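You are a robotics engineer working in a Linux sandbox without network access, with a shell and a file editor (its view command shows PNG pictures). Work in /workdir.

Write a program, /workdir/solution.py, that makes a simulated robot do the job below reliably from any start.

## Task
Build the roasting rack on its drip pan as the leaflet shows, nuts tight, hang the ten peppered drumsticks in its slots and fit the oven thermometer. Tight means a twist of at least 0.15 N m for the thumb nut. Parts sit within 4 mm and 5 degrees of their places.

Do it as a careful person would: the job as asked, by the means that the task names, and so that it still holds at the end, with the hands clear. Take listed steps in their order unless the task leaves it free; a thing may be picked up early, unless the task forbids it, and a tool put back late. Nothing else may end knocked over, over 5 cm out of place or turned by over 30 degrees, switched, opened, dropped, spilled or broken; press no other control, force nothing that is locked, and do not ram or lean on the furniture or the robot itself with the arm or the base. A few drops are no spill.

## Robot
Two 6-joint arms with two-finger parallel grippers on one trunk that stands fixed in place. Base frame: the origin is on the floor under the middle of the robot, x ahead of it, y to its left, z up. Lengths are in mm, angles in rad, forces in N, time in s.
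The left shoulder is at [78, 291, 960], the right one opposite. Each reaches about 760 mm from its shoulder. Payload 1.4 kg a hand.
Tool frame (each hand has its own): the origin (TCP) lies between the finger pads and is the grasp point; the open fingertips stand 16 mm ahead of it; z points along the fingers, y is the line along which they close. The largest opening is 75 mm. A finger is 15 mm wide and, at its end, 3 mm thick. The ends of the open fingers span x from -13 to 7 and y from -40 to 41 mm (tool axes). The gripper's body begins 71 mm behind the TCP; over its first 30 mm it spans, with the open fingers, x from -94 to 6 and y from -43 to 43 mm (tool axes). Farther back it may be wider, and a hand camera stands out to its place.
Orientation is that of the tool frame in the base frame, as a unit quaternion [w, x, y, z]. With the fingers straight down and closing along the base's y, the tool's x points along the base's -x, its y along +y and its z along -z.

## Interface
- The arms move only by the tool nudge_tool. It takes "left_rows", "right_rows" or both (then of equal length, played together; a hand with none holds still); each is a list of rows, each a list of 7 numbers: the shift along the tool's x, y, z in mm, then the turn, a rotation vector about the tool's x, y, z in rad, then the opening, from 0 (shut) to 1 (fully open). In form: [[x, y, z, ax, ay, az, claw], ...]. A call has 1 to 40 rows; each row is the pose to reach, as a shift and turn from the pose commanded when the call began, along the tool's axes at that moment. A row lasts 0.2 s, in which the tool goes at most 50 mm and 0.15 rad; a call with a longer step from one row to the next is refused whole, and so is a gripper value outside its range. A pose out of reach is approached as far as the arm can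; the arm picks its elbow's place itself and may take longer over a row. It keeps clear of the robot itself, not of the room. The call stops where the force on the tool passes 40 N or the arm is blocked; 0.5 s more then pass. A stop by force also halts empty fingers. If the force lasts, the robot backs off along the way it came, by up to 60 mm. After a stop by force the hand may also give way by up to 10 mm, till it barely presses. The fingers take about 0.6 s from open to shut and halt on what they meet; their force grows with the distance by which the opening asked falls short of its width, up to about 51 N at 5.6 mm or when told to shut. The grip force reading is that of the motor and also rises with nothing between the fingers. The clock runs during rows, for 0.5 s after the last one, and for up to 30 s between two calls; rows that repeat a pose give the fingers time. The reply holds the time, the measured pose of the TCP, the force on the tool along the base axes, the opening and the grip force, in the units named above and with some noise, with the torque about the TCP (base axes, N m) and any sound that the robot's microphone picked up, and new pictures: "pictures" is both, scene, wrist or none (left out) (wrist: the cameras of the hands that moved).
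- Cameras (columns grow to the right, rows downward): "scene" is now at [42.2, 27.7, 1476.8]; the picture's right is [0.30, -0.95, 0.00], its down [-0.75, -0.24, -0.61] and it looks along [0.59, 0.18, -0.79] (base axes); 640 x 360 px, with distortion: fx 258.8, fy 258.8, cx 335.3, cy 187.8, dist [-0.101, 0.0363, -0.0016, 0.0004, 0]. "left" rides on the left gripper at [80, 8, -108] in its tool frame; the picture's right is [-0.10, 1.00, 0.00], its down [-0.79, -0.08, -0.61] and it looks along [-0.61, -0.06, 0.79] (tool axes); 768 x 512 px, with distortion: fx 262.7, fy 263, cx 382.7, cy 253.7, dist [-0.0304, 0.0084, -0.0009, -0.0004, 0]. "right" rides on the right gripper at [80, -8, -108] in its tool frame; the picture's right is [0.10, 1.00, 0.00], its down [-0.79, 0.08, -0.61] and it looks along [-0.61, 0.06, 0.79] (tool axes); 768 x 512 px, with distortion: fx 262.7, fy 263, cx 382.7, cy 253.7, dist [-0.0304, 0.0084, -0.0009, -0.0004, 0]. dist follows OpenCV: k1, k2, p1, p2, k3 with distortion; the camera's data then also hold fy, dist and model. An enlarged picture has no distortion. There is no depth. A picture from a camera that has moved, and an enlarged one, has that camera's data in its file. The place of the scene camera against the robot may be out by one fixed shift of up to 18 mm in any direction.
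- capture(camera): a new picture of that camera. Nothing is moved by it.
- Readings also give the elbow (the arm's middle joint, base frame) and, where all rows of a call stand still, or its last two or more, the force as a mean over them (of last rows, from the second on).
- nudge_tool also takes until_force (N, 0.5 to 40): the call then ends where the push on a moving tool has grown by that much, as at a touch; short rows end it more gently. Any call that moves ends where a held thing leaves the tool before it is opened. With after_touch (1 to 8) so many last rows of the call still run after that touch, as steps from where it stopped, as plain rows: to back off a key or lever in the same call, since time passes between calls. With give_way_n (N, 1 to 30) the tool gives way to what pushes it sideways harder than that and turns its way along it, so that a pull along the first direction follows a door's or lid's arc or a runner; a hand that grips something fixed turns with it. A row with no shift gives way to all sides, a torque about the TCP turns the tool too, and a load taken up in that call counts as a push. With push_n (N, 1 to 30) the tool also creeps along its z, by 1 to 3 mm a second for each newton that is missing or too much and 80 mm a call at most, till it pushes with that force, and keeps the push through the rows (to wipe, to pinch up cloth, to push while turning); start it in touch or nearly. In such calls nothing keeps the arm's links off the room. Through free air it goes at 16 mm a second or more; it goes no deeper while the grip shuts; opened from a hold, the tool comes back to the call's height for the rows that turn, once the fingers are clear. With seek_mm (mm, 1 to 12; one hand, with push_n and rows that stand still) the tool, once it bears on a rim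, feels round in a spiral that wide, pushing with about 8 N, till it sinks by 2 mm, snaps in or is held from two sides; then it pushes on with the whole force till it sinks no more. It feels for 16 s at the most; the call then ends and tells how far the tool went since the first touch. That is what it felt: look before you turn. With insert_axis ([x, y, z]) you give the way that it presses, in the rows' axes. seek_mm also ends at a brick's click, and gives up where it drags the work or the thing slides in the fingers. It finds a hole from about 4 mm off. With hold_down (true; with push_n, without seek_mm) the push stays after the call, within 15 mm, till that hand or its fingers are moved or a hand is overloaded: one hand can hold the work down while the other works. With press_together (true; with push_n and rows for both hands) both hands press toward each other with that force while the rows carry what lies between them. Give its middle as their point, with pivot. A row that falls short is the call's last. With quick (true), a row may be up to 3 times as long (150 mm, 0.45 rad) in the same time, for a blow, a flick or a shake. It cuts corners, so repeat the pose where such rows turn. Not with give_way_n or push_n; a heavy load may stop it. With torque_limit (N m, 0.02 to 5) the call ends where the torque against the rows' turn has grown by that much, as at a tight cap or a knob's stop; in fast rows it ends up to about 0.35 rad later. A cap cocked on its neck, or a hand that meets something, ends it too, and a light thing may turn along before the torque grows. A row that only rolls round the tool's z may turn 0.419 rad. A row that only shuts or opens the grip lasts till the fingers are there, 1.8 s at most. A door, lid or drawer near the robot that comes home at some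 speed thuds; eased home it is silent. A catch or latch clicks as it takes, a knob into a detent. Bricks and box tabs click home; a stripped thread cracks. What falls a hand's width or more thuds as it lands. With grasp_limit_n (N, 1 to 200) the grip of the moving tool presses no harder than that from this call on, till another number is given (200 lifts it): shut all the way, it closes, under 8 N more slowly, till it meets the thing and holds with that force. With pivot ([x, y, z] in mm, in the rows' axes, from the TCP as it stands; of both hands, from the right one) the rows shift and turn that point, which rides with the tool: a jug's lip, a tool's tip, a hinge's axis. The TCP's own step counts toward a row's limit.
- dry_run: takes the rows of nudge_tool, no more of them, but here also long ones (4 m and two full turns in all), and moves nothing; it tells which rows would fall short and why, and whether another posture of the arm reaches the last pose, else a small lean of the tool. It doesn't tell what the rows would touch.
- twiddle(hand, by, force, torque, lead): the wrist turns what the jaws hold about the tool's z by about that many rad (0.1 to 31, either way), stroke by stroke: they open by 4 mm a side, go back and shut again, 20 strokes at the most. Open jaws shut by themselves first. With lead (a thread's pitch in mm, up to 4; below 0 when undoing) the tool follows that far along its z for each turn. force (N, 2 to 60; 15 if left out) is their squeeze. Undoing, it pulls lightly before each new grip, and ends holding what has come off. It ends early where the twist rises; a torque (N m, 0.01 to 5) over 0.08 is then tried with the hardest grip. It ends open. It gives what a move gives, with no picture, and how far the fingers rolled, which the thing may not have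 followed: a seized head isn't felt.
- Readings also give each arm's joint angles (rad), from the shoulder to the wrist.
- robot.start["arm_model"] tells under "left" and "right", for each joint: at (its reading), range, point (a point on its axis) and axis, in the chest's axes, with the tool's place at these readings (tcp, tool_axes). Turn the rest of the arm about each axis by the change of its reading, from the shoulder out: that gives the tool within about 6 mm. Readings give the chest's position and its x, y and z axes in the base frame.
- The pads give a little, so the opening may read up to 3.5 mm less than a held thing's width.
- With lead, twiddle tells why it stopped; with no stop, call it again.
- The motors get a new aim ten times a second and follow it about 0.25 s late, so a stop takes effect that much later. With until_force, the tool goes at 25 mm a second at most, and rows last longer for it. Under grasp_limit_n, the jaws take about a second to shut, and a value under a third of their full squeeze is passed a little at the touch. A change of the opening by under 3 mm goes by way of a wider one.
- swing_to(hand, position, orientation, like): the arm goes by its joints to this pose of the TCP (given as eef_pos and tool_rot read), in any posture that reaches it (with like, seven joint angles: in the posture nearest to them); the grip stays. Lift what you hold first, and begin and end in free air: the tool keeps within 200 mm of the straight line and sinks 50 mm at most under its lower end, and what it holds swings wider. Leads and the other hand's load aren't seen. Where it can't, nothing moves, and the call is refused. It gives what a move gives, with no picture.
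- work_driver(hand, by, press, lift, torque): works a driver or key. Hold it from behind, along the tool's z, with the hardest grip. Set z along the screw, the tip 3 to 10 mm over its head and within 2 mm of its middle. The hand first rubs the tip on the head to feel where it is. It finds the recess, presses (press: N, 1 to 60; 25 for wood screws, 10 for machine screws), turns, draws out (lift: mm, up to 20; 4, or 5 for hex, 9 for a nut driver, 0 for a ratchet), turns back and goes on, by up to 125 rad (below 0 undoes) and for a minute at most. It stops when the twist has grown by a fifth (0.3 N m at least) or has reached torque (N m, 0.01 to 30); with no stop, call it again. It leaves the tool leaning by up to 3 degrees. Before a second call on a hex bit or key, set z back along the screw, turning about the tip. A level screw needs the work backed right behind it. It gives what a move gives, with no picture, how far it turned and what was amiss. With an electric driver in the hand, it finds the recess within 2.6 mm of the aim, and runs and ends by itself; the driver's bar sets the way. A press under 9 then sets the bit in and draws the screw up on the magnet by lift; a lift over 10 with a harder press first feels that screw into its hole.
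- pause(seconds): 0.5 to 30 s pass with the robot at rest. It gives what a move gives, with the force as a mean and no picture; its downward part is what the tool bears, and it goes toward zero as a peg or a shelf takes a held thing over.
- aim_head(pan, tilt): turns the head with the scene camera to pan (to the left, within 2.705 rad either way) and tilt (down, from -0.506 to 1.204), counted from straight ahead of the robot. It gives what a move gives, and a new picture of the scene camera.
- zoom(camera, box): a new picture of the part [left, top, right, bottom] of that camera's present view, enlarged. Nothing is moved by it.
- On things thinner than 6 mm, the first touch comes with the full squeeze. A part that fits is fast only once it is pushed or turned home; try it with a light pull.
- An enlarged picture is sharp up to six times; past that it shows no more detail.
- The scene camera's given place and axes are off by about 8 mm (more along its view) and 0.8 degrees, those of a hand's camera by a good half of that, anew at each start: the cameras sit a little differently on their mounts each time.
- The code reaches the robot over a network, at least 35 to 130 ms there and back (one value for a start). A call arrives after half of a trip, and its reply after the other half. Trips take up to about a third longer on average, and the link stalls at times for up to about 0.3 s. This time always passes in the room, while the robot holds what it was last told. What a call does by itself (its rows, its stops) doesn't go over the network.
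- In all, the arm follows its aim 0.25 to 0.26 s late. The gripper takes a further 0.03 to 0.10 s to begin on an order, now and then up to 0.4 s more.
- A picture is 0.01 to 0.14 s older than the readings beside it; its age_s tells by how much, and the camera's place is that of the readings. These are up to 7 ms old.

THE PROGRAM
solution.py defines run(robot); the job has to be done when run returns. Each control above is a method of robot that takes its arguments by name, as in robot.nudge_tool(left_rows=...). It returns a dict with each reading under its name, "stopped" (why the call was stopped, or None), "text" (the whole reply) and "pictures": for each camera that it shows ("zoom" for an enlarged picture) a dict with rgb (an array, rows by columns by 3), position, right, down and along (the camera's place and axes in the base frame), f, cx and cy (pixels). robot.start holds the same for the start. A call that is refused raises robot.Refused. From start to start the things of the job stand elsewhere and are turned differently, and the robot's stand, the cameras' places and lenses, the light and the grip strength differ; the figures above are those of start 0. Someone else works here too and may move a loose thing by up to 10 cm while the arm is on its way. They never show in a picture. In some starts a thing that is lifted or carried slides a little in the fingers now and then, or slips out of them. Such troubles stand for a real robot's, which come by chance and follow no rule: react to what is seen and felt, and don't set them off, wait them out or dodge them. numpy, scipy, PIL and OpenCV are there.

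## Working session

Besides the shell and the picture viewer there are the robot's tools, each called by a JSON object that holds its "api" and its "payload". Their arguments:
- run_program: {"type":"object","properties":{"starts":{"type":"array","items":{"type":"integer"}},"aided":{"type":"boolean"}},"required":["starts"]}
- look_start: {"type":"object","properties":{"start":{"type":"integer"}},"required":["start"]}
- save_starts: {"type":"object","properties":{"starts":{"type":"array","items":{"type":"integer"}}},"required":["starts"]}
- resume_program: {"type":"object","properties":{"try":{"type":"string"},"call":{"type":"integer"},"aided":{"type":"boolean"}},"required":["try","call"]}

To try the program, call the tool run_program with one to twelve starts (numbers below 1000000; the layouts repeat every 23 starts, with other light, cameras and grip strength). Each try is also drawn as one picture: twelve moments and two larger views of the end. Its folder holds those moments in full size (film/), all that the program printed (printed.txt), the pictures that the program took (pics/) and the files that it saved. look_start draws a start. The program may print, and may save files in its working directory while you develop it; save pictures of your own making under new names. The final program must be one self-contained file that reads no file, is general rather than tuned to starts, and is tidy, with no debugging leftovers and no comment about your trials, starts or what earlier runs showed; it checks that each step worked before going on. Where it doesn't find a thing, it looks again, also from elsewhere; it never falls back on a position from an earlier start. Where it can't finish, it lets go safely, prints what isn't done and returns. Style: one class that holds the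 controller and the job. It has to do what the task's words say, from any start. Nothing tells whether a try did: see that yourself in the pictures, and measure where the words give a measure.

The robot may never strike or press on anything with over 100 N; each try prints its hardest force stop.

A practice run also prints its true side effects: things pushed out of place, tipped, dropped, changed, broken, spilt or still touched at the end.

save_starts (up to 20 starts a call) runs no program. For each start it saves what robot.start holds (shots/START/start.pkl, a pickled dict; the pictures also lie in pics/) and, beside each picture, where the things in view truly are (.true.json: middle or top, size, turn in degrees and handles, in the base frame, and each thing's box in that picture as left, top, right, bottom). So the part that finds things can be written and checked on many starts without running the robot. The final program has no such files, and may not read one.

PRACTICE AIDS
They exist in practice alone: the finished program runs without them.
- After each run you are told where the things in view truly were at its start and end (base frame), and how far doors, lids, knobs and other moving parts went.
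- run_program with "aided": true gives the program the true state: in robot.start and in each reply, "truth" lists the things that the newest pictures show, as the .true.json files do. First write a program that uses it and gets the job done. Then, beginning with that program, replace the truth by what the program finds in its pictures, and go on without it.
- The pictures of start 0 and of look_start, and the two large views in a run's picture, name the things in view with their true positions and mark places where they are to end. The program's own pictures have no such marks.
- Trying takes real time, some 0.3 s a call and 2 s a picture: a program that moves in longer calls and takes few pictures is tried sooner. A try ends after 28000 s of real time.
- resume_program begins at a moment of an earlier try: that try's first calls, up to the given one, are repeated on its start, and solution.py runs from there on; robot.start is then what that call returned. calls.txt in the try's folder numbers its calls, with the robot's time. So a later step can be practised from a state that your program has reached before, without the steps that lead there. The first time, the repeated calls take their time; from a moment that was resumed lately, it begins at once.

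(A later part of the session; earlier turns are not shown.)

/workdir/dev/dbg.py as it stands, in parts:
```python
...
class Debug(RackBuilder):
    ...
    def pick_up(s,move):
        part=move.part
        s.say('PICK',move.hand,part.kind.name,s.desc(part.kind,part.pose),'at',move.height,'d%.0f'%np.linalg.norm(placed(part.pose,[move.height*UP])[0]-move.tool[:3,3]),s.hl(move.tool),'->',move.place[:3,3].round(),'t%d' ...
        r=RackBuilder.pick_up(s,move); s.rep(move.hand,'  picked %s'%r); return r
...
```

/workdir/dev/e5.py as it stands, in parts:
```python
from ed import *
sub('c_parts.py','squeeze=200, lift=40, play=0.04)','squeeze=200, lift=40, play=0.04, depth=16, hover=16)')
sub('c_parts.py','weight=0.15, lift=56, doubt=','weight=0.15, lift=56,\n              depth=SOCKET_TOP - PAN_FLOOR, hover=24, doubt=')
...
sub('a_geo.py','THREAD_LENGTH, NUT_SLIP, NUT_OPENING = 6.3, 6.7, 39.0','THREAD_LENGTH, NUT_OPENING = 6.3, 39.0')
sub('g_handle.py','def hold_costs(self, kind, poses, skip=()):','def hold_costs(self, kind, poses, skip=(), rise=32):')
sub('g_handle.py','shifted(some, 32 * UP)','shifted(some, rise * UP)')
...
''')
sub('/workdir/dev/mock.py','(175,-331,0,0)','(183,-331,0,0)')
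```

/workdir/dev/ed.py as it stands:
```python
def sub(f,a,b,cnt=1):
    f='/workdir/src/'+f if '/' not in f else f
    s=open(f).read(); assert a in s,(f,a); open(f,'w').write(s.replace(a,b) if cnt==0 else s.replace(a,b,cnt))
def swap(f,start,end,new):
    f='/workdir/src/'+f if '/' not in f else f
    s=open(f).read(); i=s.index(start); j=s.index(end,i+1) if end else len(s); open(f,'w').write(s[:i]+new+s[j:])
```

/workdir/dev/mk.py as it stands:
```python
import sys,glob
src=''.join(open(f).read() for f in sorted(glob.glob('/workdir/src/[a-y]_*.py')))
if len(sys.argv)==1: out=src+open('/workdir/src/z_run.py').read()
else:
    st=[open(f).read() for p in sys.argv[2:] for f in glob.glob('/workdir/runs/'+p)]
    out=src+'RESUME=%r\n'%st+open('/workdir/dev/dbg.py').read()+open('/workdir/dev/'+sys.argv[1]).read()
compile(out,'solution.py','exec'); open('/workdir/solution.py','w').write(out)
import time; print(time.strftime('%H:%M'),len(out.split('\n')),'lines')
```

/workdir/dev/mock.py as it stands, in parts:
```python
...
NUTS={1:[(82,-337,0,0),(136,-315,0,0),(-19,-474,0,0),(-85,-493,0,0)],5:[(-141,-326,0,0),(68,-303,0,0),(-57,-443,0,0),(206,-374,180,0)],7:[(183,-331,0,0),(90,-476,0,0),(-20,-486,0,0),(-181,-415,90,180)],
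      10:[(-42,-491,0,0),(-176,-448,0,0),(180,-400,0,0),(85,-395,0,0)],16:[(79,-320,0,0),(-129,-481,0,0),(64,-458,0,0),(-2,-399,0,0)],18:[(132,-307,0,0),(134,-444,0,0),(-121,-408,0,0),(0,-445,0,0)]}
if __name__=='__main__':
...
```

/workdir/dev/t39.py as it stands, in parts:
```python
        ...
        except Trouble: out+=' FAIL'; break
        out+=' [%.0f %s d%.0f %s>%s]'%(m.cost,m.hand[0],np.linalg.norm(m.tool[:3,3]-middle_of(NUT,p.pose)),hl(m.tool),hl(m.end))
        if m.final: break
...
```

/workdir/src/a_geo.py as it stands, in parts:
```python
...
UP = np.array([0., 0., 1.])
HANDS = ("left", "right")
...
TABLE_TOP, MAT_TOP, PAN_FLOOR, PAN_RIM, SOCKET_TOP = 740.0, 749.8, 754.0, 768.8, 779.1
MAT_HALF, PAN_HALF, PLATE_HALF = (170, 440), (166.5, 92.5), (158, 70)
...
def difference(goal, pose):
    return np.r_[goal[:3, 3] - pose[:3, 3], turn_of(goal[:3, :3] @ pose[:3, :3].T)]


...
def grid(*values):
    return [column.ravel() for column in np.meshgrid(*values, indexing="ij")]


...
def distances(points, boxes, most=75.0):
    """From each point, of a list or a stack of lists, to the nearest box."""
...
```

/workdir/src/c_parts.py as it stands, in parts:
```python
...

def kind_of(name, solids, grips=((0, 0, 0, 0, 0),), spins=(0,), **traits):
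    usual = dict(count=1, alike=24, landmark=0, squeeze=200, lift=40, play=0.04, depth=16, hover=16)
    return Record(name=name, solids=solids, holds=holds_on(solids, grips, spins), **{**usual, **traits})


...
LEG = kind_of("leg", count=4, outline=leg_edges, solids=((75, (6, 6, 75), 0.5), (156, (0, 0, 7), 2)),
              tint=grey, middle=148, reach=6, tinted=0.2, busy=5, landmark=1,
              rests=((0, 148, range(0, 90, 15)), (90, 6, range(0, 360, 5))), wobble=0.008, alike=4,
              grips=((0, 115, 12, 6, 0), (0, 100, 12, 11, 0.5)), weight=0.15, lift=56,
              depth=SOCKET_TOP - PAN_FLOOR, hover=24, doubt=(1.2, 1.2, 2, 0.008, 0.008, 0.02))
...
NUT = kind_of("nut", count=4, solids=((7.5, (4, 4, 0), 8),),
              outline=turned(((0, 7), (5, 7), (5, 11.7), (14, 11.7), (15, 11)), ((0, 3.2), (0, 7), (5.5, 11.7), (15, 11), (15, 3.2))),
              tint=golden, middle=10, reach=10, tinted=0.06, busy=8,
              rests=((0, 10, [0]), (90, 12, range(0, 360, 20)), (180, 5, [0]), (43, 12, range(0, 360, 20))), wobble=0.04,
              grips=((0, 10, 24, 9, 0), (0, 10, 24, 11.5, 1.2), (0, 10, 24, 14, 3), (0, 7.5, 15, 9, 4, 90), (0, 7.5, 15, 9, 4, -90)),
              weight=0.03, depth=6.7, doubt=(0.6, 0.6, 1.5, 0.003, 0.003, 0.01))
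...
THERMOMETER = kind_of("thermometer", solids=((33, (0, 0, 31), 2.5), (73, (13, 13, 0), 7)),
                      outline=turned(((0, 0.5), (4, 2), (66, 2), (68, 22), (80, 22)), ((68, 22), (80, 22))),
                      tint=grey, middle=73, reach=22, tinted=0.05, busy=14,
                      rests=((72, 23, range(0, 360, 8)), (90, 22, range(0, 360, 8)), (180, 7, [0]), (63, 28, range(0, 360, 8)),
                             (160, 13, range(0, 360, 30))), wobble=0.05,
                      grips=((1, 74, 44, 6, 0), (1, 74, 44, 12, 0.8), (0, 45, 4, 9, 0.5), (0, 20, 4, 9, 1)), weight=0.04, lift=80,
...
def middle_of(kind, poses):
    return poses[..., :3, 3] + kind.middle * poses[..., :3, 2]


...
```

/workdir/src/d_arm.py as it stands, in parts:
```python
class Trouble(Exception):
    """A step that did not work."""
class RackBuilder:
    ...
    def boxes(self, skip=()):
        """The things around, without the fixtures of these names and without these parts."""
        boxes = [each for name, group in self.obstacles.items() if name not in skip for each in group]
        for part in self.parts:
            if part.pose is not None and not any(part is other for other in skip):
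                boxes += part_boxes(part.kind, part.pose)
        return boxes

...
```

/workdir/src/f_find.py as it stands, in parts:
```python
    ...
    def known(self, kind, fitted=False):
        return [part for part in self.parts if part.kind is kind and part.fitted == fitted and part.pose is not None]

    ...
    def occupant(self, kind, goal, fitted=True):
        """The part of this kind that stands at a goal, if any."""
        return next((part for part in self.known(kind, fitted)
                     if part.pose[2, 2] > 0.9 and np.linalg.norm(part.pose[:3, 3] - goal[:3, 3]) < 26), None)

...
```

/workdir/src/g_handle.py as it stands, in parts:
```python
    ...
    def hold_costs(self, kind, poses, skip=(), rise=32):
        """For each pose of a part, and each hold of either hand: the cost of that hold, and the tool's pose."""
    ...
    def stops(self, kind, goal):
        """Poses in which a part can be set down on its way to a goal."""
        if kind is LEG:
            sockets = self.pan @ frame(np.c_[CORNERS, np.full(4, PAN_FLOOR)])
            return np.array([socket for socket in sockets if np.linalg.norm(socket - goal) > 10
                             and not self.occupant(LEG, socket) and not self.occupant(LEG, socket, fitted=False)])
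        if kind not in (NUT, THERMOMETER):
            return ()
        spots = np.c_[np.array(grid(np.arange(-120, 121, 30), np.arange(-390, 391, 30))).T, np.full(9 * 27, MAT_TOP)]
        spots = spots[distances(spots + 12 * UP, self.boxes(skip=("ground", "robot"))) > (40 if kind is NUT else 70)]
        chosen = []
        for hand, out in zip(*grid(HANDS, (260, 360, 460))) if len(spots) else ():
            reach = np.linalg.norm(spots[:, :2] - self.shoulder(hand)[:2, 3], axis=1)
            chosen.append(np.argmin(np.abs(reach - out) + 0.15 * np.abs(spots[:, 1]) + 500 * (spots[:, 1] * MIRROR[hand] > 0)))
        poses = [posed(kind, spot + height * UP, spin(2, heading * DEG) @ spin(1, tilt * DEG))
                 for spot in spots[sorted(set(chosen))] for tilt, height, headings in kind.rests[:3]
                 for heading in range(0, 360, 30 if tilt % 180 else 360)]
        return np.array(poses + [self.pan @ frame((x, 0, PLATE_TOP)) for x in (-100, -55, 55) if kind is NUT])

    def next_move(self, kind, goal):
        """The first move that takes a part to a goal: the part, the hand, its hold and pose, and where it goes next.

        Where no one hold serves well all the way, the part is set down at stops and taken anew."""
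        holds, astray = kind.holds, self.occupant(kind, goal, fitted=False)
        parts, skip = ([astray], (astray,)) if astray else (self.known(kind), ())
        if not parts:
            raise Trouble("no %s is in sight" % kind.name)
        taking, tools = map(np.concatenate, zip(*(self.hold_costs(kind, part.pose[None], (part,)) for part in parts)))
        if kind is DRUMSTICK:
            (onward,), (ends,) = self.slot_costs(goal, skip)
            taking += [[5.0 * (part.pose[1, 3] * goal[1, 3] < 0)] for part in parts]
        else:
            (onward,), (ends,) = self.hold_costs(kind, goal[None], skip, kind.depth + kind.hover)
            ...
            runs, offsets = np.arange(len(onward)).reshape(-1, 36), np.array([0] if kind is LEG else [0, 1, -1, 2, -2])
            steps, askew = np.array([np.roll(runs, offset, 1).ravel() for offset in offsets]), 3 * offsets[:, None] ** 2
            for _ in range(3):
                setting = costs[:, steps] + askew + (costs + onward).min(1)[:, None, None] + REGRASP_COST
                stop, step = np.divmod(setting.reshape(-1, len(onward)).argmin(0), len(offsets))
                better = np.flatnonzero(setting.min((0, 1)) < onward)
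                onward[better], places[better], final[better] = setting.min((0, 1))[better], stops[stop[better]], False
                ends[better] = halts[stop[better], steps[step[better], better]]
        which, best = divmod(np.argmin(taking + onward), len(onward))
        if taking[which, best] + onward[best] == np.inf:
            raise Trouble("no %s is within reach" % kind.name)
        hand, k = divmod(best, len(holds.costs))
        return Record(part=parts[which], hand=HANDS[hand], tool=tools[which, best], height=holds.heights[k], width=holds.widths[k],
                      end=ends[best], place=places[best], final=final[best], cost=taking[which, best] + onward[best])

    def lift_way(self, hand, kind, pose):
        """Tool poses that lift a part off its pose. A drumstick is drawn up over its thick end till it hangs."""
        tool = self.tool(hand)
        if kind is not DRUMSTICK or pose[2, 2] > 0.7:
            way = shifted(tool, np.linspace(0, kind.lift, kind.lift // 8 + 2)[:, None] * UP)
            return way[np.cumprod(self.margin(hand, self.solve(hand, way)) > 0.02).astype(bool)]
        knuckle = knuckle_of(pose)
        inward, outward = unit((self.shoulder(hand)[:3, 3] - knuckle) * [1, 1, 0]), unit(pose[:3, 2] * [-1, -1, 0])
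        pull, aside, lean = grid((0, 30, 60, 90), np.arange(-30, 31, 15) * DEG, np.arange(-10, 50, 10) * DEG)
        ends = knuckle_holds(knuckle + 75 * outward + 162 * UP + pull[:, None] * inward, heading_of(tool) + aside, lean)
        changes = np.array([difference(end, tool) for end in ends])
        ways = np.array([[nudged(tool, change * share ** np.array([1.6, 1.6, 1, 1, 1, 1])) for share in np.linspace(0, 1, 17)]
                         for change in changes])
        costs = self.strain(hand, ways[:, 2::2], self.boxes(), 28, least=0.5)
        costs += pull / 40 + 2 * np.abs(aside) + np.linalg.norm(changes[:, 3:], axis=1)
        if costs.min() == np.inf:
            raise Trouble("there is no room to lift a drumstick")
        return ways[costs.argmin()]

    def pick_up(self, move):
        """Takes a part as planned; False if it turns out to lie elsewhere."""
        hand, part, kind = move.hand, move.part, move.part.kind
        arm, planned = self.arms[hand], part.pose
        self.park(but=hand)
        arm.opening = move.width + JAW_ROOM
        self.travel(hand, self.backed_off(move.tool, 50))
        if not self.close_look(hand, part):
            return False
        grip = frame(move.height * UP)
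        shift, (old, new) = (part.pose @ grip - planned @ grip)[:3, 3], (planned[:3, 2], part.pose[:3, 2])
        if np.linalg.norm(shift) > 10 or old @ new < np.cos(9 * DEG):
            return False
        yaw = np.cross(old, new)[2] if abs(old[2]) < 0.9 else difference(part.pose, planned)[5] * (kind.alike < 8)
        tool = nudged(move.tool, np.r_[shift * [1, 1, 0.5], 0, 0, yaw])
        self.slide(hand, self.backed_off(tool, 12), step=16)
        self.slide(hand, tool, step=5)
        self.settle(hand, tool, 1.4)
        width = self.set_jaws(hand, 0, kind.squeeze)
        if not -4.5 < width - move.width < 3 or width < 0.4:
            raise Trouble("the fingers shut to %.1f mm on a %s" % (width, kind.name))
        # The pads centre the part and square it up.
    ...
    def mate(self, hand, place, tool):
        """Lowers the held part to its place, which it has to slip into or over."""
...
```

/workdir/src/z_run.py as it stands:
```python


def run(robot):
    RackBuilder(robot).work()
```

```bash
cd /workdir/dev; export OMP_NUM_THREADS=1; python - <<'E'
from ed import *
sub('g_handle.py','''        spots = np.c_[np.array(grid(np.arange(-120, 121, 30), np.arange(-390, 391, 30))).T, np.full(9 * 27, MAT_TOP)]
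        spots = spots[distances(spots + 12 * UP, self.boxes(skip=("ground", "robot"))) > (40 if kind is NUT else 70)]
''','''        x, y = grid(np.arange(-120, 121, 30), np.r_[-520, np.arange(-390, 391, 30)])
        spots = np.c_[x, y, np.where(np.abs(y) < MAT_HALF[1], MAT_TOP, TABLE_TOP)]
        spots = spots[distances(spots + 12 * UP, self.boxes(skip=("ground", "robot"))) > (40 if kind is NUT else 70)]
        spots = spots[np.linalg.norm(spots - goal[:3, 3], axis=1) > 170]
''')
sub('g_handle.py','''        """Poses in which a part can be set down on its way to a goal."""''','''        """Poses in which a part can be set down, away from a goal."""''')
swap('g_handle.py','        which, best = divmod(np.argmin(taking + onward), len(onward))','    def lift_way','''        which, best = divmod(np.argmin(taking + onward), len(onward))
        if taking[which, best] + onward[best] == np.inf:
            return self.clearing_move(parts)
        return planned(parts[which], best, tools[which, best], ends[best], places[best], final[best])

    def clearing_move(self, blocked):
        """A move that takes a small loose part out of the way of one of these parts."""
        for part in blocked:
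            for other in self.known(THERMOMETER) + self.known(NUT):
                stops = self.stops(other.kind, part.pose)
                if other is not part and len(stops) and np.linalg.norm(middle_of(other.kind, other.pose) - part.pose[:3, 3]) < 140:
                    (taking,), (tools,) = self.hold_costs(other.kind, other.pose[None], (other,))
                    costs, halts = self.hold_costs(other.kind, stops)
                    stop, best = divmod(np.argmin(costs + taking), len(taking))
                    if costs[stop, best] + taking[best] < np.inf:
                        return planned(other, best, tools[best], halts[stop, best], stops[stop], False)
        raise Trouble("no %s is within reach" % blocked[0].kind.name)

''')
sub('g_handle.py','''        """The first move that takes a part to a goal: the part, the hand, its hold and pose, and where it goes next.
''','''        """The first move that takes a part to a goal.
''')
sub('g_handle.py','''        holds, astray = kind.holds, self.occupant(kind, goal, fitted=False)
''','''        astray = self.occupant(kind, goal, fitted=False)
''')
sub('g_handle.py','''        hand, part, kind = move.hand, move.part, move.part.kind
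        arm, planned = self.arms[hand], part.pose''','''        hand, part, kind = move.hand, move.part, move.part.kind
        arm, before = self.arms[hand], part.pose''')
sub('g_handle.py','(part.pose @ grip - planned @ grip)[:3, 3], (planned[:3, 2]','(part.pose @ grip - before @ grip)[:3, 3], (before[:3, 2]')
sub('g_handle.py','difference(part.pose, planned)[5]','difference(part.pose, before)[5]')
sub('g_handle.py','''            if kind is LEG:
                self.mate(move.hand''','''            if move.part.kind is LEG:
                self.mate(move.hand''')
sub('c_parts.py','''def kind_of(''','''def planned(part, hold, tool, end, place, final):
    """A move: a part is taken at a tool pose and brought, at another, to a place. The holds of both hands are counted through."""
    holds = part.kind.holds
    hand, hold = divmod(hold, len(holds.costs))
    return Record(part=part, hand=HANDS[hand], height=holds.heights[hold], width=holds.widths[hold],
                  tool=tool, end=end, place=place, final=final)


def kind_of(''')
sub('/workdir/dev/dbg.py',",'%.1f'%move.cost)",")")
sub('/workdir/dev/mock.py',",'%.1f'%move.cost)",")")
sub('/workdir/dev/mock.py',"(180,-400,0,0)","(190,-420,0,0)")
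sub('/workdir/dev/t39.py',"[%.0f %s d%.0f %s>%s]'%(m.cost,","[%s d%.0f %s>%s]'%(")
E
(python mock.py 5 16 > /tmp/m1.txt 2>&1 &) ; python mock.py 7 10 > /tmp/m2.txt 2>&1; sleep 1; cat /tmp/m1.txt /tmp/m2.txt | grep -v "pick.*drumstick"
```

```text
5 (490, 130)
   [242s] pick left nut [-141 -326  760] t0 y0 at 10.0 h-59 l40 r0 -> [143.  45. 913.] t0 h-15 l40 r0
   [575s]    strokes left lean 40 from 23 span 72 303s
   [580s] pick right nut [  68 -303  760] t0 y0 at 10.0 h14 l9 r0 -> [ -90. -300.  750.] t0 h14 l9 r0
   [602s] pick left nut [ -90 -300  760] t0 y0 at 10.0 h-45 l40 r0 -> [143. -45. 913.] t0 h-30 l40 r0
   [1203s]    strokes left lean 40 from -5 span 29 567s
   [1208s] pick right nut [ -57 -443  750] t0 y0 at 10.0 h90 l29 r0 -> [-143.   45.  913.] t0 h59 l29 r0
   [1446s]    strokes left lean 0 from 69 span 186 209s
   [1450s] pick right nut [ 206 -374  745] t180 y0 at 10.0 h-14 l40 r0 -> [-115. -399.  762.] t90 h-60 l-40 r0
   [1475s] pick left nut [-120 -390  762] t90 y119 at 10.0 h-60 l40 r0 -> [-143.  -45.  913.] t0 h-150 l-50 r0
   [1717s]    strokes left lean 0 from 56 span 186 207s
   [2024s] pick right thermometer [-201 -574  747] t180 y-19 at 45.0 h-124 l-60 r0 -> [-156. -303.  772.] t90 h59 l29 r0
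   [2056s] pick left thermometer [-120 -240  772] t90 y59 at 74.0 h-120 l40 r0 -> [  0.   0. 866.] t0 h90 l-50 r0
The rack is built, with its nuts tight, the drumsticks hung and the thermometer fitted.
   sim 2105s calls 836 pics 247 cpu 45s {'leg': 6, 'plate': 1, 'nut': 6, 'drumstick': 10, 'thermometer': 2}
7 (390, 130)
   [209s] pick right nut [ -20 -486  750] t0 y0 at 10.0 h-15 l20 r0 -> [-100.    0.  907.] t0 h59 l20 r0
   [232s] pick left nut [-100    0  917] t0 y0 at 10.0 h-30 l29 r0 -> [143.  45. 913.] t0 h0 l29 r0
   [485s]    strokes left lean 40 from 57 span 144 222s
   [490s] pick right nut [  90 -476  750] t0 y0 at 10.0 h0 l40 r0 -> [143. -45. 913.] t0 h45 l40 r0
   [742s]    strokes left lean 40 from 41 span 132 227s
   [747s] pick right nut [ 183 -331  750] t0 y0 at 10.0 h0 l29 r0 -> [-143.   45.  913.] t0 h75 l29 r0
   [985s]    strokes left lean 0 from 59 span 185 209s
   [989s] pick right thermometer [-124 -385  772] t90 y-95 at 74.0 h85 l0 r0 -> [  33. -556.  762.] t90 h-29 l0 r0
   [1016s] pick right nut [-181 -415  752] t90 y180 at 10.0 h0 l-30 r0 -> [  65. -511.  752.] t90 h59 l-30 r0
   [1037s] pick right nut [  60 -520  752] t90 y-120 at 10.0 h59 l40 r0 -> [-143.  -45.  913.] t0 h-59 l-50 r0
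   [1271s]    strokes left lean 0 from 44 span 180 207s
   [1573s] pick right thermometer [ -30 -520  762] t90 y150 at 74.0 h-29 l0 r0 -> [ -85. -330.  750.] t72 h-60 l-18 r0
   [1596s] pick left thermometer [-120 -270  773] t72 y119 at 74.0 h-60 l31 r0 -> [  0.   0. 866.] t0 h90 l-40 r0
The rack is built, with its nuts tight, the drumsticks hung and the thermometer fitted.
   sim 1639s calls 630 pics 246 cpu 40s {'leg': 5, 'plate': 1, 'nut': 6, 'thermometer': 3, 'drumstick': 10}
10 (490, -20)
   [198s] pick right nut [  85 -395  760] t0 y0 at 10.0 h14 l50 r0 -> [143.  45. 913.] t0 h29 l50 r0
   [577s]    strokes left lean 50 from 4 span 59 351s
   [583s] pick right nut [ 190 -420  750] t0 y0 at 10.0 h14 l50 r0 -> [143. -45. 913.] t0 h14 l50 r0
   [933s]    strokes right lean 50 from 61 span 66 323s
   [938s] pick right nut [ -42 -491  750] t0 y0 at 10.0 h-30 l20 r0 -> [-143.   45.  913.] t0 h45 l20 r0
   [1173s]    strokes left lean 10 from 49 span 186 208s
   [1177s] pick right nut [-176 -448  750] t0 y0 at 10.0 h29 l9 r0 -> [-143.  -45.  913.] t0 h45 l9 r0
   [1406s]    strokes right lean 0 from 132 span 186 202s
   [1719s] RECOVER load.Trouble: no thermometer is within reach ['insist', 'fit', 'push_in', 'bring', 'next_move', 'clearing_move']
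   [1723s] RECOVER load.Trouble: no thermometer is within reach ['insist', 'fit', 'push_in', 'bring', 'next_move', 'clearing_move']
   [1723s] RECOVER load.Trouble: no thermometer is within reach ['insist', 'fit', 'push_in', 'bring', 'next_move', 'clearing_move']
   [1723s] RECOVER load.Trouble: no thermometer is within reach ['insist', 'fit', 'push_in', 'bring', 'next_move', 'clearing_move']
   [1723s] RECOVER load.Trouble: no thermometer is within reach ['insist', 'fit', 'push_in', 'bring', 'next_move', 'clearing_move']
Stopped, since no thermometer is within reach. Not done: 1 thermometer.
   sim 1723s calls 678 pics 164 cpu 25s {'leg': 5, 'plate': 1, 'nut': 4, 'drumstick': 10}
```

```bash
cd /workdir/dev; cp -r ../src /tmp/src_run14; python mk.py x6.py
```

```text
00:09 2067 lines
```

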